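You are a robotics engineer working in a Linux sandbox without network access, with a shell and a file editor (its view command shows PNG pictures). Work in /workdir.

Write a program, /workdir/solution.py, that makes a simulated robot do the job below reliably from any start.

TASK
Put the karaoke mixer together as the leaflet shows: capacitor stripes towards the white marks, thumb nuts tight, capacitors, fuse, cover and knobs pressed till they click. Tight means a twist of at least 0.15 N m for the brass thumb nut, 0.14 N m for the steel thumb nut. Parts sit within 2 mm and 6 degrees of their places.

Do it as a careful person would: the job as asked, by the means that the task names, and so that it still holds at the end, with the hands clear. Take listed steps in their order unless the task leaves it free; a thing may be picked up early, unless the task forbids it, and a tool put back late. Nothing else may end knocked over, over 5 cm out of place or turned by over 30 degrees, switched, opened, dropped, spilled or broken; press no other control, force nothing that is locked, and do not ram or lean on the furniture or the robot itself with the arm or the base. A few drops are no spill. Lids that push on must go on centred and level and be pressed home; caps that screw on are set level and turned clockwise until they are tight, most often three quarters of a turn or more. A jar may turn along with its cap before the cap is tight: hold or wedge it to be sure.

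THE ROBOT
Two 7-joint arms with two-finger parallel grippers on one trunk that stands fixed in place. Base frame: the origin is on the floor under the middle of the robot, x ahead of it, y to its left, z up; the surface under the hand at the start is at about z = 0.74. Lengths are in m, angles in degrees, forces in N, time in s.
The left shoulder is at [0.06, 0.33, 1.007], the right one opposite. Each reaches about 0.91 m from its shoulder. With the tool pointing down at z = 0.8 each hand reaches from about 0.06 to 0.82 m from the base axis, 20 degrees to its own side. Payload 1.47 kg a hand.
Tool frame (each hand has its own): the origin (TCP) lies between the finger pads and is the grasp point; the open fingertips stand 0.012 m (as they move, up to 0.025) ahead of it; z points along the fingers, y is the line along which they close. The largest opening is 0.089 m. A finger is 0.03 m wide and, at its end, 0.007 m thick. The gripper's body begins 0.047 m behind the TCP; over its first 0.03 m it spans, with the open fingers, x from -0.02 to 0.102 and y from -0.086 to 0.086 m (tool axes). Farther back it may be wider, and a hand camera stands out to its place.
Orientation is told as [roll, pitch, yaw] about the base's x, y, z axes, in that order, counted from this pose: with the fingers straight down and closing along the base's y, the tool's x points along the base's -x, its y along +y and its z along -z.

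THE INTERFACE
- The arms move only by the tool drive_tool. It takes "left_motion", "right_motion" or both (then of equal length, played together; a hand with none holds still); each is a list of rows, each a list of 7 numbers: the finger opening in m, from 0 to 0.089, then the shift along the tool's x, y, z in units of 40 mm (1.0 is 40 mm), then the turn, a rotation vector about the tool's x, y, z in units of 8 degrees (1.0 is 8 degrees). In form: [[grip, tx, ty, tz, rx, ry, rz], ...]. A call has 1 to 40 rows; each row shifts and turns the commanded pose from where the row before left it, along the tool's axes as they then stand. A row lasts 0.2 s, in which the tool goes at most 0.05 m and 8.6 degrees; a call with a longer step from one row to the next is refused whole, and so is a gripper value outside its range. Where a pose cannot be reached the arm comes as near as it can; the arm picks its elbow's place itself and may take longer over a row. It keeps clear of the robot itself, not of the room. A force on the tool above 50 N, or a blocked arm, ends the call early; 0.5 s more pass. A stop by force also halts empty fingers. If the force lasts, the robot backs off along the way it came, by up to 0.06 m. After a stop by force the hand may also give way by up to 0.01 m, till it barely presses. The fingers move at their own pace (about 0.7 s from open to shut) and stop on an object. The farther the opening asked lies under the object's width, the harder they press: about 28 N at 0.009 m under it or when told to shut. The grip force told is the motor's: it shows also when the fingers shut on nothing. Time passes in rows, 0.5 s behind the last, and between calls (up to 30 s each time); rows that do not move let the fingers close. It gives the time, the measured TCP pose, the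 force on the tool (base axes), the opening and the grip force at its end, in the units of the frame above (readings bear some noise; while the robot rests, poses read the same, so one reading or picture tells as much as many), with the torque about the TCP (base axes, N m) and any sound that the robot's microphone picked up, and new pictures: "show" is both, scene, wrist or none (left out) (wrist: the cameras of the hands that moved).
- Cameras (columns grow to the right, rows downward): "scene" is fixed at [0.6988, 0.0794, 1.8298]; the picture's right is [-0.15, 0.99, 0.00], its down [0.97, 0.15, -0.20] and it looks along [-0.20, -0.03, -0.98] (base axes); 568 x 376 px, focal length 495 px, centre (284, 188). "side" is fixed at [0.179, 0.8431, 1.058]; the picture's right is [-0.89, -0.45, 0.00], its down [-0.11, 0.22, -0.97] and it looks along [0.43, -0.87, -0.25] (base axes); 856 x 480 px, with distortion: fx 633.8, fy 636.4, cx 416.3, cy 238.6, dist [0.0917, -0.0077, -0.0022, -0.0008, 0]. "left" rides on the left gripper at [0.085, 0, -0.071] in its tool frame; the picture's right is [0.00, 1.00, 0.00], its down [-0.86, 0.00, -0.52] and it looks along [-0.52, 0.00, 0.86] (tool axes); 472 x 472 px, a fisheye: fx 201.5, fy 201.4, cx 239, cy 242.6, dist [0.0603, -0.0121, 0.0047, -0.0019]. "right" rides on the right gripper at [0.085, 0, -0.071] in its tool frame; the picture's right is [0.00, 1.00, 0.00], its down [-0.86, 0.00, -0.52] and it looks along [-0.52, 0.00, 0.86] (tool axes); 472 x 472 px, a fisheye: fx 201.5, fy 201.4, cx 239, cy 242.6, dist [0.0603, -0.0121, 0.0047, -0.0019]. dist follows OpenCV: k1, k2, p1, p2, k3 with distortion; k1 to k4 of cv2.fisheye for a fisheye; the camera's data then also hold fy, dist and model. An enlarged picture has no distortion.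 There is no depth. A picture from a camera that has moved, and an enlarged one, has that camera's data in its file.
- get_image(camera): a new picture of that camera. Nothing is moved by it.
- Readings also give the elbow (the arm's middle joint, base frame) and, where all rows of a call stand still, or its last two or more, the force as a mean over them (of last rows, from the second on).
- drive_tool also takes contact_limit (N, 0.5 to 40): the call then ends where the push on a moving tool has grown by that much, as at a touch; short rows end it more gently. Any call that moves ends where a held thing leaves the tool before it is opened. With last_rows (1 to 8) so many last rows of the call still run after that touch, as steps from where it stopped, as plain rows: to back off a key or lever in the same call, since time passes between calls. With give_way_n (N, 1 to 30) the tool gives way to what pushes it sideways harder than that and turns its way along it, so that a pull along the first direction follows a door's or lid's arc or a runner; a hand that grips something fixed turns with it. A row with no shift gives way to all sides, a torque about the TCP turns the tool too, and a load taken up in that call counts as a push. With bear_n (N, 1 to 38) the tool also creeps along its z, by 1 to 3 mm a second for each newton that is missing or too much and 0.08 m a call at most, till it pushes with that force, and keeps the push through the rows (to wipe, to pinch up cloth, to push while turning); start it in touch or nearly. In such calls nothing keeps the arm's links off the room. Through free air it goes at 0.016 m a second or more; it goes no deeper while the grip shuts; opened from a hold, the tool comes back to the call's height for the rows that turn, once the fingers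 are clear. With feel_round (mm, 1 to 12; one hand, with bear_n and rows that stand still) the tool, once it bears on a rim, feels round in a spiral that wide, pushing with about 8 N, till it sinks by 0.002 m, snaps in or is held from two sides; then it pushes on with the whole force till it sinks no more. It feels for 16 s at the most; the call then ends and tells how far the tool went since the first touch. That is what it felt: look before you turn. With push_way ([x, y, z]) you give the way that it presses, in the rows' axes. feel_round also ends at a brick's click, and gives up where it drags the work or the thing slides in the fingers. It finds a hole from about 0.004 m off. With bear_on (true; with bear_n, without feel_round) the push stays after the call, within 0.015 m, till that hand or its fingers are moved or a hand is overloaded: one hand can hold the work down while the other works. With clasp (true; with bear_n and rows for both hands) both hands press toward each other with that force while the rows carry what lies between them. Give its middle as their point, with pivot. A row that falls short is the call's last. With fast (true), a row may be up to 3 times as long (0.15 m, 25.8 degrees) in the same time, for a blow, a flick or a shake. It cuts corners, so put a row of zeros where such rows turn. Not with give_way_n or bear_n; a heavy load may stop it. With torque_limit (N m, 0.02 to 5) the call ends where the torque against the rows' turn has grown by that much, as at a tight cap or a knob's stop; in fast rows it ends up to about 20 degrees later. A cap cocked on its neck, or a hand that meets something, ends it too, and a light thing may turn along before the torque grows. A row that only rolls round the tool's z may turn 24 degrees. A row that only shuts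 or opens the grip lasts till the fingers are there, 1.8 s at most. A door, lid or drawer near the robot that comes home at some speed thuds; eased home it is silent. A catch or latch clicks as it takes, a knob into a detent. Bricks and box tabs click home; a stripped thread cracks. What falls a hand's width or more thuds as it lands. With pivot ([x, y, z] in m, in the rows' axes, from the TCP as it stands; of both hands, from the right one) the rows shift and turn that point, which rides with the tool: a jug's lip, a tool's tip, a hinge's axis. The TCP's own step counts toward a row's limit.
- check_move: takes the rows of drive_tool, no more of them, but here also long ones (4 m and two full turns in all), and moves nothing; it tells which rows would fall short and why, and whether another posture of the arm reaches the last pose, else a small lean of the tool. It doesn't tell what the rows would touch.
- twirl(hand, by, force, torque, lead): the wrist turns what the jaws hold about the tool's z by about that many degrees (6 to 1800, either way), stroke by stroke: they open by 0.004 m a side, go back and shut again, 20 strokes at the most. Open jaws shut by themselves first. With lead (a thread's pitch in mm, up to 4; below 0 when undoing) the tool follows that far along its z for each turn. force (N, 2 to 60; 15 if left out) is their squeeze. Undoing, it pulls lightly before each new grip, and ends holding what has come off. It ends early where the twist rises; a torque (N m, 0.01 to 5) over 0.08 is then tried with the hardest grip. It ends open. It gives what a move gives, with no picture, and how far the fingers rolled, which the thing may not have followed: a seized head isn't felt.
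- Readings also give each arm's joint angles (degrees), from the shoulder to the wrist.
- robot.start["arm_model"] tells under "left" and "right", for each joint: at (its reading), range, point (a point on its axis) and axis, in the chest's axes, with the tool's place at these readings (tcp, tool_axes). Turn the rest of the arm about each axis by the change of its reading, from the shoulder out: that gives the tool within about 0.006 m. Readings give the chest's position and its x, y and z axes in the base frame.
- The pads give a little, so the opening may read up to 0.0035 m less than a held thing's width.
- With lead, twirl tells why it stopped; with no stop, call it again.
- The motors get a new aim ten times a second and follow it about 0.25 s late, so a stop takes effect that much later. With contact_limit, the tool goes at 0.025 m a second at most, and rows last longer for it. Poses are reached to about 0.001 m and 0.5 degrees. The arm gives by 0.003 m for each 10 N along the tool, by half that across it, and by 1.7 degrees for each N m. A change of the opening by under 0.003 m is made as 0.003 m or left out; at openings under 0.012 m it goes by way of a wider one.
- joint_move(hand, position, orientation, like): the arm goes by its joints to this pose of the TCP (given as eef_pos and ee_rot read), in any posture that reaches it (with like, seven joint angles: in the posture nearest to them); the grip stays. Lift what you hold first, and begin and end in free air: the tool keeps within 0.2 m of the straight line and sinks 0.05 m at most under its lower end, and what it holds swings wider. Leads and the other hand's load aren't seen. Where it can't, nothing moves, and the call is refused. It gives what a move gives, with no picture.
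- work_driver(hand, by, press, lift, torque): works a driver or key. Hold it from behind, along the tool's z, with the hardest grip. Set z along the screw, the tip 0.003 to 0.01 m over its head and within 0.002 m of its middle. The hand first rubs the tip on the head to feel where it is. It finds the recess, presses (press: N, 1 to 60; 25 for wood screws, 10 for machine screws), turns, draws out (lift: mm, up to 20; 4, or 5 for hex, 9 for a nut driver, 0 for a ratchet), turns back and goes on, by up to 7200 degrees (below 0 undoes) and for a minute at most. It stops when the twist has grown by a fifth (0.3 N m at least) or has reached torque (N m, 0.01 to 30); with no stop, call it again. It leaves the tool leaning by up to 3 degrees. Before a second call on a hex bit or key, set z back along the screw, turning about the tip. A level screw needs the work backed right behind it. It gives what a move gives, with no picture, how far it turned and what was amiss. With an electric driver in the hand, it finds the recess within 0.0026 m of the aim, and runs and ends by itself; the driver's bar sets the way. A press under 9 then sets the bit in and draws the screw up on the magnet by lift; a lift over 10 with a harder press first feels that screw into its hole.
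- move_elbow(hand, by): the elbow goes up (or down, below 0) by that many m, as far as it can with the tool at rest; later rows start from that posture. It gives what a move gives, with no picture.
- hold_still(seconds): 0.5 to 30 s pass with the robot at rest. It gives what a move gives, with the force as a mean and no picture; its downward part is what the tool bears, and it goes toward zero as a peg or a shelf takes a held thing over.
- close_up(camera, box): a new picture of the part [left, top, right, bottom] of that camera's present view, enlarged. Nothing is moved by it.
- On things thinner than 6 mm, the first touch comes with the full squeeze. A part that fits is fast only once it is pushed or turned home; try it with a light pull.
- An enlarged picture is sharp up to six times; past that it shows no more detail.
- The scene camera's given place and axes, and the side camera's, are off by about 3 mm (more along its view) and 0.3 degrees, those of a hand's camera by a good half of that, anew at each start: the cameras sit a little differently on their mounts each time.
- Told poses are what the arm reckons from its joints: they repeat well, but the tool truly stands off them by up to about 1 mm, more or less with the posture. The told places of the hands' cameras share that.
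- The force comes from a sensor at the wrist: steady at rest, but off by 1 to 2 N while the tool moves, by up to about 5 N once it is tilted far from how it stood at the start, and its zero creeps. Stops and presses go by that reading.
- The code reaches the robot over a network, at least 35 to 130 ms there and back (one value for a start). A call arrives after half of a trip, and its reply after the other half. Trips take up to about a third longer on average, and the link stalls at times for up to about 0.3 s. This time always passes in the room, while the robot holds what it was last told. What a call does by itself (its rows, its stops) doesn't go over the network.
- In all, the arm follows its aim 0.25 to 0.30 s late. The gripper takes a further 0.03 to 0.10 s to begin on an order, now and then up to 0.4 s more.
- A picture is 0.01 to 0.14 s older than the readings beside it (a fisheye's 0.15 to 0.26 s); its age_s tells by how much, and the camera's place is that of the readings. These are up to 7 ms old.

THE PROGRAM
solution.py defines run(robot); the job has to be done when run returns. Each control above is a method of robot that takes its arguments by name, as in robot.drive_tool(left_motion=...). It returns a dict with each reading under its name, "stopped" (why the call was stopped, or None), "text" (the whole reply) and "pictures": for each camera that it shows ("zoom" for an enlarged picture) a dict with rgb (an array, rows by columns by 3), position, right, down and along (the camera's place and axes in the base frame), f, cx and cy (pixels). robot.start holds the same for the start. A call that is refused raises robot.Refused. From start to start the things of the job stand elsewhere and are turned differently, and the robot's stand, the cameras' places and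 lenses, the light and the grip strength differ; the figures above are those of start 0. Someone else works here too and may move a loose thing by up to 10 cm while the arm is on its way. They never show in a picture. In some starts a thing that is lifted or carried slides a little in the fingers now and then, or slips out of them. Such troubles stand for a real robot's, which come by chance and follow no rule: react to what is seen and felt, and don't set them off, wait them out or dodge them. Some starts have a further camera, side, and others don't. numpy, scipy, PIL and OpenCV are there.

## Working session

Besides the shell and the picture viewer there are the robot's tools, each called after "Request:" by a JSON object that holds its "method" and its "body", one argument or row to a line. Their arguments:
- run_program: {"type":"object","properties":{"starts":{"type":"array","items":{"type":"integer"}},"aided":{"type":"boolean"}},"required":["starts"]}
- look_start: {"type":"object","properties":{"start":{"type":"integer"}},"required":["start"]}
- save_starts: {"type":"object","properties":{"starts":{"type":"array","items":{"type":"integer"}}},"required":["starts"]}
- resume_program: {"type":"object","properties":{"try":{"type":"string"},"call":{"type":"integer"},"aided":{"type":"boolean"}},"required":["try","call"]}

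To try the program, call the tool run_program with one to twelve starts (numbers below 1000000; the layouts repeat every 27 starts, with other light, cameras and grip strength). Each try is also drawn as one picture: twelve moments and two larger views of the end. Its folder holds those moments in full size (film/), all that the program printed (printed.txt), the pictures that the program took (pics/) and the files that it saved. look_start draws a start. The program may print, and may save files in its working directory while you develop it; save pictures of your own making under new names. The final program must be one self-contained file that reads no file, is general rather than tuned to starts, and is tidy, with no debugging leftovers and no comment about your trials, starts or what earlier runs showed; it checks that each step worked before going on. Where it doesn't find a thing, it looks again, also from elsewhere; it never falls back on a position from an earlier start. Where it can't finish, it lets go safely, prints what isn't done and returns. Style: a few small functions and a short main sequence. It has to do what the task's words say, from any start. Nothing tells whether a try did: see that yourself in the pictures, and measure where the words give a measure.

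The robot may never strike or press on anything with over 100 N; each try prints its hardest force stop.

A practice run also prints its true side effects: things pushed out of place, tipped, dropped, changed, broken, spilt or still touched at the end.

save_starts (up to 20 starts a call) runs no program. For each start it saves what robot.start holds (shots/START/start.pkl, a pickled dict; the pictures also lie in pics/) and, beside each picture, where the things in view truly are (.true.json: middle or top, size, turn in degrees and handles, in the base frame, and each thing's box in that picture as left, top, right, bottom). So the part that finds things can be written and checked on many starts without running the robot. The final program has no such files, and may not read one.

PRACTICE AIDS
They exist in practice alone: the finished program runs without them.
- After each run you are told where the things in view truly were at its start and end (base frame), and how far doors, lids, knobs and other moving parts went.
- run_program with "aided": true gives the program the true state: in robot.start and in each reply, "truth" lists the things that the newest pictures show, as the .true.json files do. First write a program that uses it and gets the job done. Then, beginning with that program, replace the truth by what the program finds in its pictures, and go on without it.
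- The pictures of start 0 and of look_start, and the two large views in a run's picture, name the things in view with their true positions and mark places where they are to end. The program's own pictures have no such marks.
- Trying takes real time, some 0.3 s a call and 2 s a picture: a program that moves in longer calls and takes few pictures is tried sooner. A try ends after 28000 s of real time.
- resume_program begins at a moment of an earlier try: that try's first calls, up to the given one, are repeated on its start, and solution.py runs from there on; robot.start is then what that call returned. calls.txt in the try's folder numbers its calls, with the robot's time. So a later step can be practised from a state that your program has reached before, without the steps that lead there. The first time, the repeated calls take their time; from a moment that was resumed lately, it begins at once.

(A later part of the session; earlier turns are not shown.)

```bash
cd /workdir && ls dev src 2>/dev/null && wc -l src/*.py && cat dev/off.py && cat dev/build.sh dev/final.sh
```

```text
dev:
D7.pkl
D8.pkl
__pycache__
arm0.py
ba.py
ba2.py
ba3.py
ba4.py
ba5.py
build.sh
calls.py
drops.py
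droptest.py
droptest2.py
droptest3.py
fall.sh
final.sh
final_v7.py
lib.py
mk.py
models0.py
mont.py
off.py
ortho.py
pics.py
rec.py
resume.py
rimfit.py
rng.sh
sec.sh
slides.py
src_v0
src_v1
src_v2
src_v3
src_v4
src_v5
src_v6
src_v7
st
stats.py
sub.py
sum.sh
t1.py
table.py
tf.py
tf.sh
tp.py
why.py

src:
a_head.py
b_parts.py
c_vision.py
d_arm.py
e_world.py
f_plan.py
g_grasp.py
h_steps.py
  168 src/a_head.py
   92 src/b_parts.py
  302 src/c_vision.py
  174 src/d_arm.py
  193 src/e_world.py
  107 src/f_plan.py
  163 src/g_grasp.py
  298 src/h_steps.py
 1497 total
import pickle,glob,sys,time
def src():
    return ''.join(open(f).read() for f in sorted(glob.glob('/workdir/src/*.py')))
exec(src())
np.set_printoptions(precision=2,suppress=True,linewidth=170)
def recs(run):
    f=open(glob.glob(f'/workdir/runs/{run}*/rec.pkl')[0] if not run.endswith('.pkl') else run,'rb');out=[]
    while 1:
        try: out.append(pickle.load(f))
        except (EOFError,pickle.UnpicklingError): return out
def mont(ims,cols,sc=1,out='/workdir/pics/m.png'):
    h=max(i.shape[0] for i in ims);w=max(i.shape[1] for i in ims)
    ims=[np.pad(i,((0,h-i.shape[0]),(0,w-i.shape[1]),(0,0))) for i in ims]
    ims=[cv2.resize(i,None,fx=sc,fy=sc,interpolation=cv2.INTER_AREA) for i in ims]
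    while len(ims)%cols: ims.append(ims[0]*0)
    cv2.imwrite(out,np.vstack([np.hstack(ims[i:i+cols]) for i in range(0,len(ims),cols)]))
def bgr(rgb): return np.ascontiguousarray(np.clip(rgb,0,255)[...,::-1].astype(np.uint8))
def draw(v,bodies,im=None,col=(0,0,255),sp=1.5):
    im=bgr(v.rgb) if im is None else im
    for S,T in bodies:
        for u in v.project(apply(T,outline(S,apply(inverse(T),v.eye),sp)[0])): cv2.circle(im,tuple((u*16).astype(int)),11,col,-1,cv2.LINE_AA,4)
    return im
def ray(pic,u,v):
    T=camera_pose(pic);return T[:3,3],T[:3,:3]@[(u-pic['cx'])/pic['f'],(v-pic['cy'])/pic['f'],1]
def onz(pic,u,v,z=740):
    e,d=ray(pic,u,v);return e+d*(z-e[2])/d[2]
class Fake:
    def __init__(s,R): s.R=R;s.start=R[0][2]
    def close_up(s,**k): return s.q.pop(0)
def survey_views(run):
    R=recs(run);f=Fake(R);out=[];extra=[]
    for n in('left','right'):
        a=Arm(f,n);L=[]
        for name,k,r in R[1:]:
            if name=='drive_tool': a.read(r)
            if name=='close_up' and k['camera']==n: L.append((r,a.pose.copy()))
        vs=[View(r['pictures']['zoom'],a.correction,[(hand(a.width),p)]) for r,p in L];out+=vs[-6:-2];extra.append((a,vs[:-6],vs[-2:]))
    T={}
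    for r in R:
        for t in r[2].get('truth') or []: T[t['name'],tuple(t['centre'])]=t
    return out,list(T.values()),extra
def true_of(kind,T): return [t for t in T if t['name'].endswith(kind.name)]
def cal(vs,T,ex,far=False):
    t=true_of(CHASSIS,T)[0];C=shift(*np.multiply(t['centre'][:2],1e3),740)@turn(z=t['yaw']);out=[]
    for i,(a,v,_) in enumerate(ex):
        X,C2=calibrate(C,v);out.append(np.r_[X[:3,3],turn_of(X),C2[:2,3]-C[:2,3],turn_of(C2@inverse(C))[2],[agreement(CHASSIS.solids,'green',C2,[u])[0] for u in v]])
        for u in vs[4*i:4*i+4]:u.correct(X)
    return out
def log(*a):
    if VERBOSE: print(*a)
VERBOSE=0
KINDS={k.name:k for k in list(globals().values()) if isinstance(k,Kind)}
def bench_from(state,start=None):
    start=start or pickle.load(open('/workdir/shots/0/start.pkl','rb'))
    b=Bench(Fake([('start',{},start)]));b.things=[Thing(KINDS[n],p) for n,p in state[0]];b.clutter=state[1]
    L=[t for t in b.things if t.kind is LEAFLET][0];b.backdrop=[(SHEET,L.pose),(WALL,L.pose@turn(x=-75))];b.ground=[p for t in b.things for p in t.region()[:,:2]]
    for a in b.arms:a.pose=a.home.copy();a.roll=a.roll_at(a.pose)
    return b
def mapim(b):
    h=relief(b.bodies());im=cv2.applyColorMap(np.uint8(np.clip(h*4+30*(h>0),0,255)),cv2.COLORMAP_VIRIDIS);im[b.clutter>0]=(0,0,255);return im[150:850,100:1500][::-1,::-1].copy()
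import functools,os
RR=functools.cache(recs)
def state(run,n):
    d=glob.glob(f'/workdir/runs/{run}*')[0];fs=[f for f in sorted(glob.glob(d+'/state*.pkl'))];fs=[f for f in fs if int(f[-8:-4])<=n] or fs[:1]
    return pickle.load(open(fs[-1],'rb'))
def arm_at(run,n,name=None):
    R=RR(run);name=name or R[n][1]['camera'];a=Arm(Fake(R),name)
    a.read([r for _,_,r in R[:n+1] if name+'_eef_pos' in r][-1]);c=state(run,n)[2][name=='right'];a.mount=c if c[0,3]>50 else MOUNTS.get((run[-3:],name),a.mount@c);return a
def view_at(run,n):
    a=arm_at(run,n);p=RR(run)[n][2]['pictures']['zoom'];return View(p,a.pose@a.mount,[(hand(a.width),a.pose)])
def pic(run,n):
    im=bgr(RR(run)[n][2]['pictures']['zoom']['rgb']);cv2.putText(im,f'{run[-3:]}:{n}',(2,16),0,.6,(0,255,255),1);return im
def mixer_at(run,n,views,fitted=()):
    P=state(run,n)[0][0][1];K=replace(CHASSIS,solids=CHASSIS.solids+[x._replace(middle=tuple(np.add(x.middle,st.seat))) for st in fitted for x in st.kind.solids])
    q,P=sharpen(K,P,views,5,2);return K,P,fit(K.solids,P,views,(3,3,2,.01,.01,2))
def zoomed(v,bodies,c,half,size=378):
    u=v.project(c);k=size/(2*half/v.pixel_size(c));w=copy(v);M=np.array([[k,0,size/2-k*u[0]],[0,k,size/2-k*u[1]]])
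    w.rgb=cv2.warpAffine(v.rgb,M,(size,size),flags=cv2.INTER_CUBIC);w.matrix=v.matrix@np.vstack([M,[0,0,1]]).T
    return draw(w,bodies,bgr(255*(np.clip(w.rgb,0,255)/255)**.6),sp=1.2)
import re
def events(run,key):
    "(call number, step name, line) of the log lines that begin with key"
    k=None
    for l in open(glob.glob(f'/workdir/runs/{run}*/log.txt')[0]):
        if '=====' in l:k=l.split('=====')[1].strip()
        if l.startswith('[') and l.split('] ',1)[1].startswith(key): yield int(l[1:].split()[0]),k,l.split('] ',1)[1].strip()
def runs(*ps): return [d.split('/')[-1] for p in ps for d in sorted(glob.glob(f'/workdir/runs/{p}*'))]
def bench_at(run,n):
    st=state(run,n);b=bench_from(st)
    while len(b.todo)>st[3]:b.tick_off()
    return b
def truth_at(run,n,name):
    for _,_,r in RR(run)[n::-1]:
        T=[t for t in r.get('truth') or [] if name in t['name']]
        if T:return T
RR=functools.lru_cache(2)(recs)
def resurvey(run):
    "the bench after the first survey, with the clutter found anew"
    b=bench_at(run,50);R=RR(run);vs=[view_at(run,i).behind(b.bodies()) for i in [i for i,(n,k,r) in enumerate(R[:49]) if n=='close_up'][:12]]
    b.find_clutter(vs);return b,vs
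MOUNTS=pickle.load(open('/tmp/X2.pkl','rb'))
cd /workdir; cat src/*.py dev/rec.py > solution.py
cat >> solution.py <<'X'
_run=run
def run(robot):
    try: _run(Rec(robot))
    except Exception:
        import traceback;traceback.print_exc(file=sys.stdout)
X
[ -n "$1" ] && cat $1 >> solution.py; python3 -m py_compile solution.py
cd /workdir; cat src/*.py | grep -v '^ *log(' > solution.py; python3 -m py_compile solution.py && grep -n 'REC\|log(\|save(' solution.py | grep -v 'np.log'; wc -l solution.py
```

```bash
cd /workdir && cat src/a_head.py src/b_parts.py src/c_vision.py
```

```text
"""Puts the karaoke mixer together.

Every part is described by a few blocks and drums. The hand cameras find the parts by matching
the edges and colours of these shapes, on the bench, in the fingers and on the chassis.
Lengths are in mm, angles in degrees, and poses are 4 x 4 matrices in the base frame.
"""
from collections import defaultdict, namedtuple
from copy import copy
from dataclasses import dataclass, replace
from functools import cache
from itertools import islice, product

import cv2
import numpy as np
from scipy.ndimage import correlate1d
from scipy.spatial import Delaunay
from scipy.spatial.transform import Rotation

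BENCH = 740.0
UP = np.array([0.0, 0.0, 1.0])
CUBE = np.array([(x, y, z) for x in (-1, 1) for y in (-1, 1) for z in (-1, 1)], float)


class Setback(Exception):
    """A step did not work out; the text tells how."""


class DeadEnd(Setback):
    """A setback that another try will not mend."""


# ---------------------------------------------------------------- poses and shapes

def shift(x=0.0, y=0.0, z=0.0):
    pose = np.eye(4)
    pose[:3, 3] = x, y, z
    return pose


def turn(x=0.0, y=0.0, z=0.0):
    pose = np.eye(4)
    pose[:3, :3] = cv2.Rodrigues(np.radians([x, y, z]))[0]
    return pose


def turn_of(pose):
    return Rotation.from_matrix(pose[:3, :3]).as_rotvec(degrees=True)


def inverse(pose):
    return np.linalg.inv(pose)


def apply(pose, points):
    return np.asarray(points, float) @ pose[:3, :3].T + pose[:3, 3]


def nudge(by):
    """A shift by by[:3] with a turn by by[3:]."""
    return shift(*by[:3]) @ turn(*by[3:])


def length(vectors):
    return np.linalg.norm(vectors, axis=-1)


def bearing(vector):
    return np.degrees(np.arctan2(vector[1], vector[0]))


def wrapped(angle):
    return (angle + 180) % 360 - 180


def near(pose, other, distance, angle):
    return length((pose - other)[:3, 3]) < distance and length(turn_of(inverse(pose) @ other)) < angle


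Solid = namedtuple("Solid", "round middle half colour")


def block(x, y, width, depth, foot, top, colour=None):
    return Solid(False, (x, y, (foot + top) / 2), (width / 2, depth / 2, (top - foot) / 2), colour)


def drum(x, y, diameter, foot, top, colour=None):
    return block(x, y, diameter, diameter, foot, top, colour)._replace(round=True)


def corners(solids):
    """The corners of the box around these solids."""
    middles, halves = np.array([solid[1:3] for solid in solids]).swapaxes(0, 1)
    return np.where(CUBE < 0, (middles - halves).min(0), (middles + halves).max(0))


def grid(reach, step):
    """Level shifts that fill a disc."""
    line = np.arange(-int(reach / step), int(reach / step) + 1) * step
    shifts = np.stack(np.meshgrid(line, line, [0.0]), -1).reshape(-1, 3)
    return shifts[length(shifts) < 1.1 * reach]


def lattice(count, step):
    """Shifts that fill a cube, so many steps to each side."""
    return step * np.array(list(product(range(-count, count + 1), repeat=3)))


def line(solid, place, axis, spacing):
    count = int(2 * solid.half[axis] / spacing)
    ways = np.tile(np.eye(3)[axis], (count, 1))
    return np.hstack([solid.middle + (place + ways * np.linspace(-1, 1, count + 2)[1:-1, None]) * solid.half, ways])


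@cache
def rims(solid, spacing):
    """Rows of a point and a direction along the edges of a solid."""
    levels = (1, -1) if solid.half[2] > 0.3 else (1,)
    if solid.round:
        angle = np.linspace(0, 2 * np.pi, max(12, int(6.3 * solid.half[0] / spacing)), endpoint=False)
        circle = np.c_[np.cos(angle), np.sin(angle), 0 * angle]
        return np.vstack([np.c_[solid.middle + (circle + z * UP) * solid.half, np.cross(UP, circle)] for z in levels])
    lines = [((x, y, 0), 2) for x in (-1, 1) for y in (-1, 1)]
    lines += [each for side in (-1, 1) for z in levels for each in (((0, side, z), 0), ((side, 0, z), 1))]
    return np.vstack([line(solid, place, axis, spacing) for place, axis in lines])


def faces(solid, spacing):
    """Points on the faces of a block."""
    cube = np.stack(np.meshgrid(*[np.linspace(-1, 1, 2 + int(1.8 * half / spacing)) for half in solid.half]), -1)
    return solid.middle + cube[abs(cube).max(-1) == 1] * solid.half


def outline(solids, eye, spacing):
    """The edge points that a body turns to the eye, and the edges' directions."""
    edges = [rims(solid, spacing) for solid in solids]
    for solid in solids:
        away = (eye - solid.middle)[:2]
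        if solid.round and solid.half[2] > spacing and length(away) > 1.5 * solid.half[0]:
            sides = np.radians(bearing(away)) + np.arccos(solid.half[0] / length(away)) * np.array([-1, 1])
            edges += [line(solid, (np.cos(side), np.sin(side), 0), 2, spacing) for side in sides]
    edges = np.vstack(edges)
    edges = edges[entries(solids, eye, edges[:, :3], -0.1).min(0) > 0.997]
    return edges[:, :3], edges[:, 3:]


def entries(solids, eye, points, grow=0.0):
    """How far along each ray from the eye to a point (0 to 1) it enters each solid; inf if never."""
    start = np.float32(eye - [solid.middle for solid in solids]).T[..., None]
    half = np.maximum(np.float32([solid.half for solid in solids]) + grow, 1e-3).T[..., None]
    ray = np.float32(points - eye + 1e-6).T.copy()[:, None]
    middle, spread = -start / ray, half / abs(ray)
    enter, leave = (middle - spread).max(0), (middle + spread).min(0)
    drums = np.array([solid.round for solid in solids])
    (x, y, _), square = start[:, drums], ray[0] ** 2 + ray[1] ** 2
    nearest = -(ray[0] * x + ray[1] * y) / square
    chord = half[0, drums] ** 2 * square - (ray[0] * y - ray[1] * x) ** 2
    chord = np.sign(chord) * np.sqrt(abs(chord)) / square
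    enter[drums], leave[drums] = np.maximum(enter[drums], nearest - chord), np.minimum(leave[drums], nearest + chord)
    return np.where((enter <= leave) & (enter > 0), enter, np.inf)


def in_sight(bodies, eye, points):
    """Which points no body (solids, pose) hides from the eye."""
    clear = np.ones(len(points), bool)
    for solids, pose in bodies:
        back = inverse(pose)
        clear &= entries(solids, apply(back, eye), apply(back, points), 1.0).min(0) > 0.997
    return clear


# ---------------------------------------------------------------- the kit

@dataclass(eq=False)
class Kind:
    name: str
    mark: str                    # the colour that gives it away
    solids: list
    symmetry: int                # how many turns about z look alike; 0 for all
    spans: tuple = (None, None)  # width between the fingers when they close along x, along y
    grip: tuple = (0, 0, 0)      # where the fingertips go
    sure: float = 0.48           # the least agreement with a picture from close by


POTS = (-20, 8, 36, 69)
CHASSIS = Kind("chassis", "green", [
    block(0, 0, 233.6, 127.6, 4.5, 6.7, "pale"), block(30, 33, 151, 42.8, 8.7, 10.4, "green"),
    block(82, 33, 18.2, 21.3, 10.4, 10.6, "pale"), block(41, 33, 10, 22.8, 10.5, 20.6, "black"),
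    drum(-81, 33, 6, 7, 46.2), drum(-81, 33, 4, 47.5, 47.6),
    *[block(x, 16, 12.2, 7, 10.4, 10.6, "pale") for x in (-26, 8)],
    *[drum(x, 33, 23.9, 10.5, 17.8) for x in (-26, 8)],
    *[block(x, -33, 6, 35.9, 7, 15.9, "black") for x in (-70, 0, 70)],
    *[drum(x, -33, 9, 7, 15.9) for x in (-101, 101)], *[drum(x, -33, 4.9, 16, 44.4) for x in (-101, 101)],
    *[block(82 + x, 33, 2.5, 26.4, 10.5, 15.5, "pale") for x in (-14.7, 14.7)],
    *[block(82, 33 + y, 20.4, 2.5, 10.5, 15.5, "pale") for y in (-18.7, 18.7)],
    *[block(x, 33, 2.5, 40, 7, 18) for x in (-110.5, 110.5)],
    *[block(x, 33 + y, 14, 2.5, 7, 18) for x in (-47, 59) for y in (-24.5, 24.5)]], 1, (6, None), (0, -33, 8))
TRANSFORMER = Kind("transformer", "orange", [
    drum(0, 0, 46.5, 2.5, 21.8, "orange"), drum(0, 0, 48.4, 7, 17.2), drum(0, 0, 7.3, 0, 21.9)],
    0, (48, 48), (0, 0, 12))
DISC = Kind("clamp disc", "black", [
    drum(0, 0, 35.3, 0, 2, "pale"), drum(0, 0, 17.7, 2, 7, "pale"), drum(0, 0, 7, 7, 7.1, "black")],
    0, (18, 18), (0, 0, 0.3), sure=0.66)
BRASS_NUT = Kind("brass thumb nut", "brass", [
    drum(0, 0, 24.4, 0, 11, "brass"), *[drum(0, 0, 6.6, z, z + 0.1, "black") for z in (11, -0.1)]],
    0, (25, 25), (0, 0, 1.5))
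STEEL_NUT = Kind("steel thumb nut", "black", [
    drum(0, 0, 19.2, 0, 11, "pale"), *[drum(0, 0, 5.7, z, z + 0.1, "black") for z in (11, -0.1)]],
    0, (20, 20), (0, 0, 1.5), sure=0.56)
CAPACITOR = Kind("capacitor", "navy", [
    drum(0, 0, 18, 0.3, 31.2, "navy"), drum(0, 0, 14, 31.9, 32, "pale")], 0, (18, 18), (0, 0, 14))
FUSE = Kind("fuse", "red", [
    block(0, 0, 5.5, 18.8, 7, 20, "red"), *[block(0, y, 0.8, 5.2, 0, 7, "pale") for y in (-4.6, 4.6)]],
    2, (5.6, 19), (0, 0, 9))
HEAT_SINK = Kind("heat sink", "black", [
    block(0, 0, 25.9, 33.9, 0.3, 3, "black"),
    *[block(0, y, 25.8, 1.8, 3, 36, "black") for y in np.linspace(-16, 16, 7)]], 2, (26, 34), (0, 0, 14))
BOARD = Kind("tone board", "tan", [
    block(0, 0, 213.9, 42, 1.5, 2, "tan"), *[drum(x, 0, 6, 0, 2.1) for x in (-101, 101)],
    *[block(x, 0, 15.6, 15.7, 2.2, 13, "green") for x in POTS], *[drum(x, 0, 6, 13, 27.7) for x in POTS],
    *[block(-62, y, 31.5, 2.6, 2, 6.6, "black") for y in (-13.8, 13.8)],
    *[block(-62 + x, 0, 2.6, 17.5, 2, 6.6, "black") for x in (-23.8, 23.8)]], 1, (None, 16), (8, 0, 3))
RADIO = Kind("radio module", "red", [
    block(0, 0, 43.4, 23.6, 0.3, 16.7, "black"), block(-6.9, 3.6, 23.7, 9.7, 17, 17.1, "red"),
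    block(13.1, 4.1, 11.5, 5.5, 17, 17.1),
    *[block(x, -6, 6.6, 4.7, 17, 17.1, "pale") for x in (-14.7, -4.9, 4.9, 14.7)]], 1, (44, 24), (0, 0, 6.5))
FACE_PLATE = Kind("face plate", "blue", [
    block(0, 0, 229.6, 57.5, 0, 26.8, "blue"), block(-62, 0, 47, 27, 26.9, 27, "other"),
    *[drum(x, 0, 8.9, 26.9, 27) for x in POTS], *[drum(x, 0, 5.7, 26.9, 27) for x in (-101, 101)]],
    1, (None, 58), (0, 0, 12))
KNOB = Kind("black knob", "cyan", [
    drum(0, 0, 17.5, 0.4, 14.5, "black"), drum(0, 0, 12, 15.9, 16, "cyan")], 0, (17, 17), (0, 0, 3))
BIG_KNOB = Kind("silver knob", "cyan", [
    drum(0, 0, 25.3, 0.4, 14.5, "pale"), drum(0, 0, 19.9, 15.9, 16, "cyan")], 0, (25, 25), (0, 0, 3))
COVER = Kind("cover", "black", [
    block(0, 0, 229.5, 57.7, 0, 49.4, "black"),
    *[block(side * x, 0, 2.8, 33.8, 49.6, 49.7) for side in (-1, 1) for x in range(60, 101, 8)]],
    2, (None, 58), (0, 0, 33.5))
LEAFLET = Kind("leaflet", "blue", [
    block(0, 50.5, 420, 95, -0.1, 0, "pale"), block(120, 28, 124, 32, 0.3, 0.4, "blue"),
    block(120, 67, 124, 32, 0.3, 0.4, "black"), block(-40, 52.5, 160, 91, 0.1, 0.2),
    block(-160, 52.5, 80, 91, 0.1, 0.2)], 1)

SHEET = [block(0, y, 420, 8, -90, 0) for y in range(4, 316, 8)]  # the whole leaflet with its prop
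WALL = [block(0, 325, 2400, 400, 0, 900)]

Step = namedtuple("Step", "kind seat entry turns lean force torque", defaults=(0, 0))
STEPS = [  # seat on the chassis, height at which the part may first touch, turns that fit, most lean of the hand
    Step(TRANSFORMER, (-81, 33, 7), 48, 24, 17),
    Step(DISC, (-81, 33, 31), 48, 24, 17),
    Step(BRASS_NUT, (-81, 33, 38), 48, 24, 0.5, torque=0.22),
    *[Step(CAPACITOR, (x, 33, 10.6), 19, 1, 10, force=26) for x in (-26, 8)],
    Step(FUSE, (41, 33, 13.6), 21, 2, 37, force=26),
    Step(HEAT_SINK, (82, 33, 10.6), 16, 2, 17),
    Step(BOARD, (0, -33, 16), 45, 1, 10),
    Step(RADIO, (-62, -33, 18), 23, 1, 17),
    Step(FACE_PLATE, (0, -33, 7), 45, 1, 10),
    *[Step(STEEL_NUT, (x, -33, 34), 45, 24, 0.5, torque=0.21) for x in (-101, 101)],
    Step(BIG_KNOB, (POTS[3], -33, 35.8), 44, 24, 10, force=26),
    *[Step(KNOB, (x, -33, 35.8), 44, 24, 10, force=26) for x in POTS[:3]],
    Step(COVER, (0, 33, 7.3), 51, 2, 10, force=26)]


# ---------------------------------------------------------------- seeing

HUES = {"red": 357, "orange": 22, "tan": 33, "brass": 45, "green": 135, "cyan": 205, "blue": 228}
REACHES = (2, 1.5, 1, 1, 0.7, 0.5)
NONE = np.zeros((1, 3))


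def camera_pose(picture):
    pose = shift(*np.multiply(picture["position"], 1000))
    pose[:3, :3] = Rotation.from_matrix(np.c_[picture["right"], picture["down"], picture["along"]]).as_matrix()
    return pose


def sample(image, pixels):
    return cv2.remap(image, pixels, None, cv2.INTER_LINEAR, borderMode=cv2.BORDER_REPLICATE)


class View:
    """An enlarged picture, the camera's pose and the bodies (solids, pose) that may block its sight."""

    def __init__(self, picture, pose, blockers):
        self.rgb = cv2.GaussianBlur(picture["rgb"].astype(np.float32), (0, 0), 0.8)
        self.pose, self.eye, self.focal = pose, pose[:3, 3], picture["f"]
        self.matrix = pose[:3, :3] @ [[self.focal, 0, 0], [0, self.focal, 0], [picture["cx"], picture["cy"], 1]]
        self.blockers, self.maps = [], {}
        self.block(blockers)

    def block(self, bodies):
        for solids, pose in bodies:
            pixels = self.project(apply(pose, corners(solids)))
            self.blockers.append((pixels.min(0), pixels.max(0), (solids, pose)))

    def behind(self, bodies):
        """The same view with these bodies in the way, too."""
        view = copy(self)
        view.blockers = list(self.blockers)
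        view.block(bodies)
        return view

    def project(self, points, shifts=0 * UP):
        points, shifts = np.float32((points - self.eye) @ self.matrix), np.float32(shifts @ self.matrix)
        x, y, depth = (points[..., axis] + shifts[..., axis] for axis in range(3))
        depth = np.maximum(depth, np.float32(1))
        return np.stack([x / depth, y / depth], -1)

    def rays(self, pixels):
        return np.c_[pixels, np.ones(len(pixels))] @ inverse(self.matrix)

    def pixel_size(self, point):
        return max((point - self.eye) @ self.pose[:3, 2], 50) / self.focal

    def frames(self, pixels):
        """Whether the region of these pixels reaches into the picture."""
        pixels = pixels.reshape(-1, 2)
        return (pixels.max(0) > 0).all() and (pixels.min(0) < self.rgb.shape[1::-1]).all()

    def inside(self, pixels):
        (rows, columns, _), x, y = self.rgb.shape, pixels[..., 0], pixels[..., 1]
        return (x > 3) & (x < columns - 4) & (y > 3) & (y < rows - 4)

    def unblocked(self, points):
        pixels = self.project(points)
        low, high = pixels.min(0, initial=np.inf), pixels.max(0, initial=-np.inf)
        bodies = [body for start, end, body in self.blockers if (start < high).all() and (end > low).all()]
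        return in_sight(bodies, self.eye, points)

    def shows(self, points):
        return self.inside(self.project(points)) & self.unblocked(points)

    def likeness(self, colour):
        """How much each pixel has that colour, 0 to 1, with the grey bench taken as white."""
        if colour not in self.maps:
            pixels = self.rgb[::5, ::5].reshape(-1, 3) + 1
            greyness = pixels.min(1) / pixels.max(1)
            greys = pixels[greyness >= min(0.65, np.quantile(greyness, 0.7))]
            white = np.median(greys[greys[:, 1] >= 0.6 * np.quantile(greys[:, 1], 0.9)], 0)
            hue, saturation, value = cv2.split(cv2.cvtColor(self.rgb / white, cv2.COLOR_RGB2HSV))
            vivid, black = np.clip((saturation - 0.12) / 0.25, 0, 1), np.clip((0.8 - value) / 0.4, 0, 1)
            self.maps.update(black=black, pale=(1 - vivid) * np.clip((value - 0.4) / 0.3, 0, 1))
            for name, middle in HUES.items():
                self.maps[name] = vivid * (value > 0.12) * np.clip((abs(abs(hue - middle) - 180) - 162) / 9, 0, 1)
            self.maps["navy"] = np.maximum(0.8 * black, self.maps["blue"])
        return self.maps[colour]

    def edge_map(self, blur):
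        """For each pixel, the doubled angle across the edge there, as a vector that is long for plain edges."""
        if blur not in self.maps and blur > 1:
            self.maps[blur] = np.clip(cv2.GaussianBlur(self.edge_map(1), (0, 0), 0.5 * blur) * blur ** 0.6, -1, 1)
        elif blur not in self.maps:
            right, down = cv2.Sobel(self.rgb, -1, 1, 0) / 8, cv2.Sobel(self.rgb, -1, 0, 1) / 8
            products = right ** 2 - down ** 2, 2 * right * down, right ** 2 + down ** 2
            cos, sin, strength = (sum(cv2.split(each)) for each in products)
            strength = cv2.dilate(strength, np.ones((3, 3)))[..., None]
            self.maps[blur] = cv2.merge([cos, sin]) / (strength + 2 * np.sqrt(strength) + 1)
        return self.maps[blur]

    def darkness(self, rim, shifts, reach):
        """How much darker the picture is just inside these points of a rim than just outside, for each shift."""
        pixels, grey = self.project(rim, shifts[:, None]), np.sqrt(self.rgb[..., 1])
        spokes = pixels - pixels.mean(1, keepdims=True)
        spokes *= 2 * reach / self.pixel_size(rim[0]) / length(spokes)[..., None]
        return ((sample(grey, pixels + spokes) - sample(grey, pixels - spokes)) * self.inside(pixels)).mean(1)

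    def surface(self, solids, pose):
        """Points that a body shows to this view, and some beside it, by the colour to expect."""
        middle, size, angle = cv2.minAreaRect(self.project(apply(pose, corners(solids))))
        box = cv2.boxPoints((middle, tuple(np.add(size, 0.25 * min(size))), angle))
        spread = np.outer(np.arange(150 + 20 * len(solids)), (0.7548777, 0.5698403)) % 1
        rays = self.rays(box[0] + spread @ (box[[1, 3]] - box[0])) * self.pixel_size(pose[:3, 3]) * self.focal
        enter = entries(solids, apply(inverse(pose), self.eye), apply(inverse(pose), self.eye + rays))
        hit = np.isfinite(enter.min(0))
        colours = np.where(hit, np.array([solid.colour or "" for solid in solids])[enter.argmin(0)], "other")
        points = self.eye + rays * np.where(hit, enter.min(0), 1)[:, None]
        return {colour: points[colours == colour] for colour in set(colours) - {""}}

    def edges(self, solids, pose):
        """The edge points of a body that this view shows, and the edges' directions, in the body's frame."""
        points, ways = outline(solids, apply(inverse(pose), self.eye), np.clip(max(solids[0].half) / 20, 0.6, 2))
        shown = self.shows(apply(pose, points))
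        return points[shown], ways[shown]

    def nearest_edges(self, points, ways, reach):
        """For each edge point: the direction across it, how far off the picture's edge is, and how plain."""
        across = np.cross(points - self.eye, ways)
        across /= length(across)[:, None] + 1e-9
        pixel = self.pixel_size(points.mean(0))
        reach = max(reach, 2 * pixel)
        offsets = np.arange(-reach - pixel, reach + 1.1 * pixel, pixel / 2)
        lines = points[:, None] + offsets[:, None] * across[:, None]
        profile = sum(sample(self.rgb, self.project(lines, k * pixel * ways[:, None])) for k in (-1.5, 0, 1.5)) / 3
        slope = length(profile[:, 2:] - profile[:, :-2])
        before, here, after = slope[:, :-2], slope[:, 1:-1], slope[:, 2:]
        peaks = here * ((here > before) & (here >= after))
        best = np.arange(len(points)), (peaks * np.exp(-(offsets[2:-2] / reach) ** 2)).argmax(1)
        between = np.clip((after - before)[best] / (abs(2 * here - before - after)[best] + 1e-6), -1, 1)
        return across, offsets[2:-2][best[1]] + between * pixel / 4, np.clip((peaks[best] - 2) / 8, 0, 1)

    def pulls(self, pose, edges, reach, frame):
        """Weighted equations (last column: the right side) for a nudge in this frame that brings the edges home."""
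        points = apply(pose, edges[0])
        across, gap, plain = self.nearest_edges(points, edges[1] @ pose[:3, :3].T, reach)
        pixel = self.pixel_size(points.mean(0))
        weight = np.sqrt(plain / (1 + (gap / max(0.4 * reach, 0.6 * pixel)) ** 2)) / (0.3 + pixel)
        lever = np.radians(np.cross(points - frame[:3, 3], across))
        return weight[:, None] * np.column_stack([across @ frame[:3, :3], lever @ frame[:3, :3], gap])


def fit(solids, guess, views, slack, frame=None, reaches=REACHES):
    """Draws a body onto the edges in the views, by a nudge in the frame's axes of about the slack at most."""
    frame = shift(*guess[:3, 3]) if frame is None else frame
    outlines = [(view, view.edges(solids, guess)) for view in views]
    pose, moved, stiffness = guess, np.zeros(6), 1 / np.maximum(slack, 0.001)
    for reach in reaches:
        pulls = [view.pulls(pose, edges, reach, frame) for view, edges in outlines if len(edges[0])]
        equations = np.vstack([*pulls, np.c_[np.diag(stiffness), -moved * stiffness]])
        moved += np.linalg.lstsq(equations[:, :-1], equations[:, -1], rcond=None)[0]
        pose = frame @ nudge(moved) @ inverse(frame) @ guess
    return pose


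def agreement(solids, mark, pose, views, shifts=NONE, blur=0.3):
    """How well a body's edges and colours agree with the views, 0 to 1, for each shift of its pose.

    Without a colour to mark it only the edges count, and a fair number of them will do for the whole."""
    sums, counts, wholes = defaultdict(float), defaultdict(float), defaultdict(float)
    for view in views:
        if not view.frames(view.project(apply(pose, corners(solids)), shifts[:, None])):
            continue
        points, ways = outline(solids, apply(inverse(pose), view.eye), max(blur, max(solids[0].half) / 25, 1.2))
        points, ways = apply(pose, points), ways @ pose[:3, :3].T
        along = 2 * np.radians(bearing((view.project(points, ways) - view.project(points)).T))
        edge_map = view.edge_map(2 ** round(np.log2(np.clip(blur / view.pixel_size(pose[:3, 3]), 1, 16))))
        for name, points in {"edges": points, **(view.surface(solids, pose) if mark else {})}.items():
            pixels = view.project(points, shifts[:, None])
            if name == "edges":
                found = sample(edge_map, pixels)
                found = -found[..., 0] * np.cos(along) - found[..., 1] * np.sin(along)
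            elif name == "other":
                found = 1 - sample(view.likeness(mark), pixels)
            else:
                found = sample(view.likeness(name), pixels)
            shown = view.inside(pixels) & view.unblocked(points)
            sums[name] += (found * shown).sum(1)
            counts[name] += shown.sum(1)
            wholes[name] = max(wholes[name], len(points)) if mark else 120
    means = {name: sums[name] / np.maximum(counts[name], 0.6 * wholes[name]) for name in sums}
    edges = means.pop("edges", np.zeros(len(shifts)))
    marked = means.pop(mark, edges)
    return (2 * edges + marked + sum(means.values()) / max(len(means), 1)) / 4 if mark else edges


def best_of(kind, pose, views, shifts, blur, turns=NONE, pivot=UP):
    """The best (agreement, pose) among these shifts and these turns about the pivot."""
    poses = [shift(*pivot) @ turn(*by) @ shift(*-pivot) @ pose for by in turns]
    scores = np.array([agreement(kind.solids, kind.mark, each, views, shifts, blur) for each in poses])
    best, place = np.unravel_index(scores.argmax(), scores.shape)
    return scores.max(), shift(*shifts[place]) @ poses[best]


def best_first(rated_things):
    return sorted(rated_things, key=lambda each: -each[0])


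def symmetry(kind, pose):
    return kind.symmetry if abs(pose[2, 2]) > 0.7 else 1


def with_stripe(pose, views):
    """The pose of a standing capacitor, turned so that its -y points at the white wedge on its top.

    The light patch on the rim tells roughly where that is; the wedge's sides tell exactly."""
    angles = np.radians(np.arange(360))
    circle = np.c_[np.sin(angles), -np.cos(angles), 0 * angles]
    patch, sides = np.zeros((2, 360))
    for view in views:
        top = fit(CAPACITOR.solids[1:], pose, [view], (1, 1, 0, 0, 0, 0), reaches=REACHES[2:])
        rings = apply(top, [radius * circle + 32 * UP for radius in (5, 5.5, 6, 7.8, 8.2, 8.6)])
        light = np.sqrt(sample(view.rgb, view.project(rings)))
        if view.shows(rings[4]).all():
            patch += correlate1d(light[3:].min(2).mean(0), np.repeat([-1, 1, -1], [26, 51, 26]), mode="wrap")
        if view.shows(rings[0]).all():
            sides += length(correlate1d(light, np.arange(-3, 4), axis=1, mode="wrap")).sum(0)
    yaws = patch.argmax() + np.array(sorted(range(-24, 25), key=abs))
    return pose @ turn(z=yaws[(np.roll(sides, 25) * np.roll(sides, -25))[yaws % 360].argmax()])


def rated(kind, pose, views):
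    """A fitted pose with its agreement before it. Colours do not make up for edges that are not there."""
    pose = with_stripe(pose, views) if kind is CAPACITOR and pose[2, 2] > 0.7 else pose
    overall, edges = (agreement(kind.solids, mark, pose, views)[0] for mark in (kind.mark, None))
    return min(overall, 2 * edges), pose


def sharpen(kind, pose, views, step, twist):
    """Tries ever smaller shifts and turns on the bench around a rough pose, and ends with a fit."""
    turns = np.outer(range(-2, 3), UP) if symmetry(kind, pose) else NONE
    while step > 1.3:
        step, twist, middle = step / 2.5, twist / 2.5, apply(pose, kind.solids[0].middle)
        pose = best_of(kind, pose, views, grid(5 * step, step), step, twist * turns, middle)[1]
    return rated(kind, fit(kind.solids, pose, views, (3, 3, 0, 0, 0, 5 if turns.any() else 0)), views)


def tumble(kind, pose, views):
    """Like sharpen, for a thing that may lie higher, lower or aslant. It takes views from several sides."""
    size = max(kind.solids[0].half)
    for step in np.geomspace(2 + size / 20, 0.7, 7):
        for axis in pose[:3, :3 if kind.symmetry else 2].T:
            turns, middle = np.outer(range(-2, 3), axis) * step * 80 / (size + 10), apply(pose, kind.solids[0].middle)
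            pose = best_of(kind, pose, views, lattice(2, step), step, turns, middle)[1]
    return rated(kind, fit(kind.solids, pose, views, (2, 2, 2, 3, 3, 3)), views)


def slide(kind, guess, views, frame, slack, reaches=REACHES[2:]):
    """The (agreement, pose) of a thing that is most likely near the guess, but may be off along its slackest axis."""
    shifts = np.outer(np.arange(-10, 10, 0.5), frame[:3, np.argmax(slack)])
    rough = best_of(kind, guess, views, shifts, 0.6)[1]
    close, far = (rated(kind, fit(kind.solids, start, views, slack, frame, reaches), views) for start in (guess, rough))
    return far if far[0] > close[0] + 0.03 else close


def sightings(mark, height, views):
    """Places at that height where a patch of this solid's size and colour shows, plainest first."""
    found = []
    for view in views:
        size = min(mark.half[:2]) * view.focal / (view.eye[2] - height)
        likeness = view.likeness(mark.colour)
        patch = cv2.stackBlur(likeness, (int(2.5 * size) | 1,) * 2) - cv2.blur(likeness, (int(6 * size) | 1,) * 2)
        rows, columns = np.nonzero((patch > 0.08) & (patch == cv2.dilate(patch, np.ones((int(3 * size) | 1,) * 2))))
        rays = view.rays(np.c_[columns, rows])
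        places = view.eye + rays * (height - view.eye[2]) / rays[:, 2:]
        shown = view.shows(places) & (length(places - view.eye) < 600)
        found += zip(patch[rows, columns][shown], places[shown])
    places = np.zeros((0, 3))
    for _, place in best_first(found):
        if (length(places - place) > max(mark.half[:2])).all():
            places = np.vstack([places, place])
    return places


def landmark(kind, rest):
    """The solid to look out for: the marked one if that faces up, else the body, or the shadow of a pale body."""
    if rest[2, 2] > 0.1:
        return next(solid for solid in kind.solids if solid.colour == kind.mark)
    body = kind.solids[0]
    return body._replace(middle=corners(kind.solids).mean(0), colour="black" if body.colour == "pale" else body.colour)


def search(kind, rest, floor, views, vacant):
    """Where a thing may be that rests in this way on a floor at this height: (agreement, pose), best first."""
    mark = landmark(kind, rest)
    middle, step = apply(rest, mark.middle), max(1.5, min(mark.half[:2]) / 4, max(mark.half) / 14)
    shifts = grid(0.8 * max(mark.half) + 2 * step, step)
    yaws = np.arange(0, 360 / symmetry(kind, rest), 12) if symmetry(kind, rest) else [0]
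    yaws = np.arange(-24, 25, 4) if kind is LEAFLET else yaws
    places = [place for place in sightings(mark, floor + middle[2], views) if vacant(*place[:2], floor)]
    sketch = replace(kind, solids=kind.solids[:8])
    rough = [best_of(sketch, shift(*place - middle) @ rest, views, shifts, step, np.outer(some, UP), place)
             for place in places[:150 // len(yaws)] for some in np.array_split(yaws, 1 + len(yaws) // 6)]
    rough = best_first(each for each in rough if vacant(*each[1][:2, 3], floor))
    return best_first(sharpen(kind, pose, views, step, 12) for score, pose in rough[:12] if score > 0.7 * rough[0][0])
```

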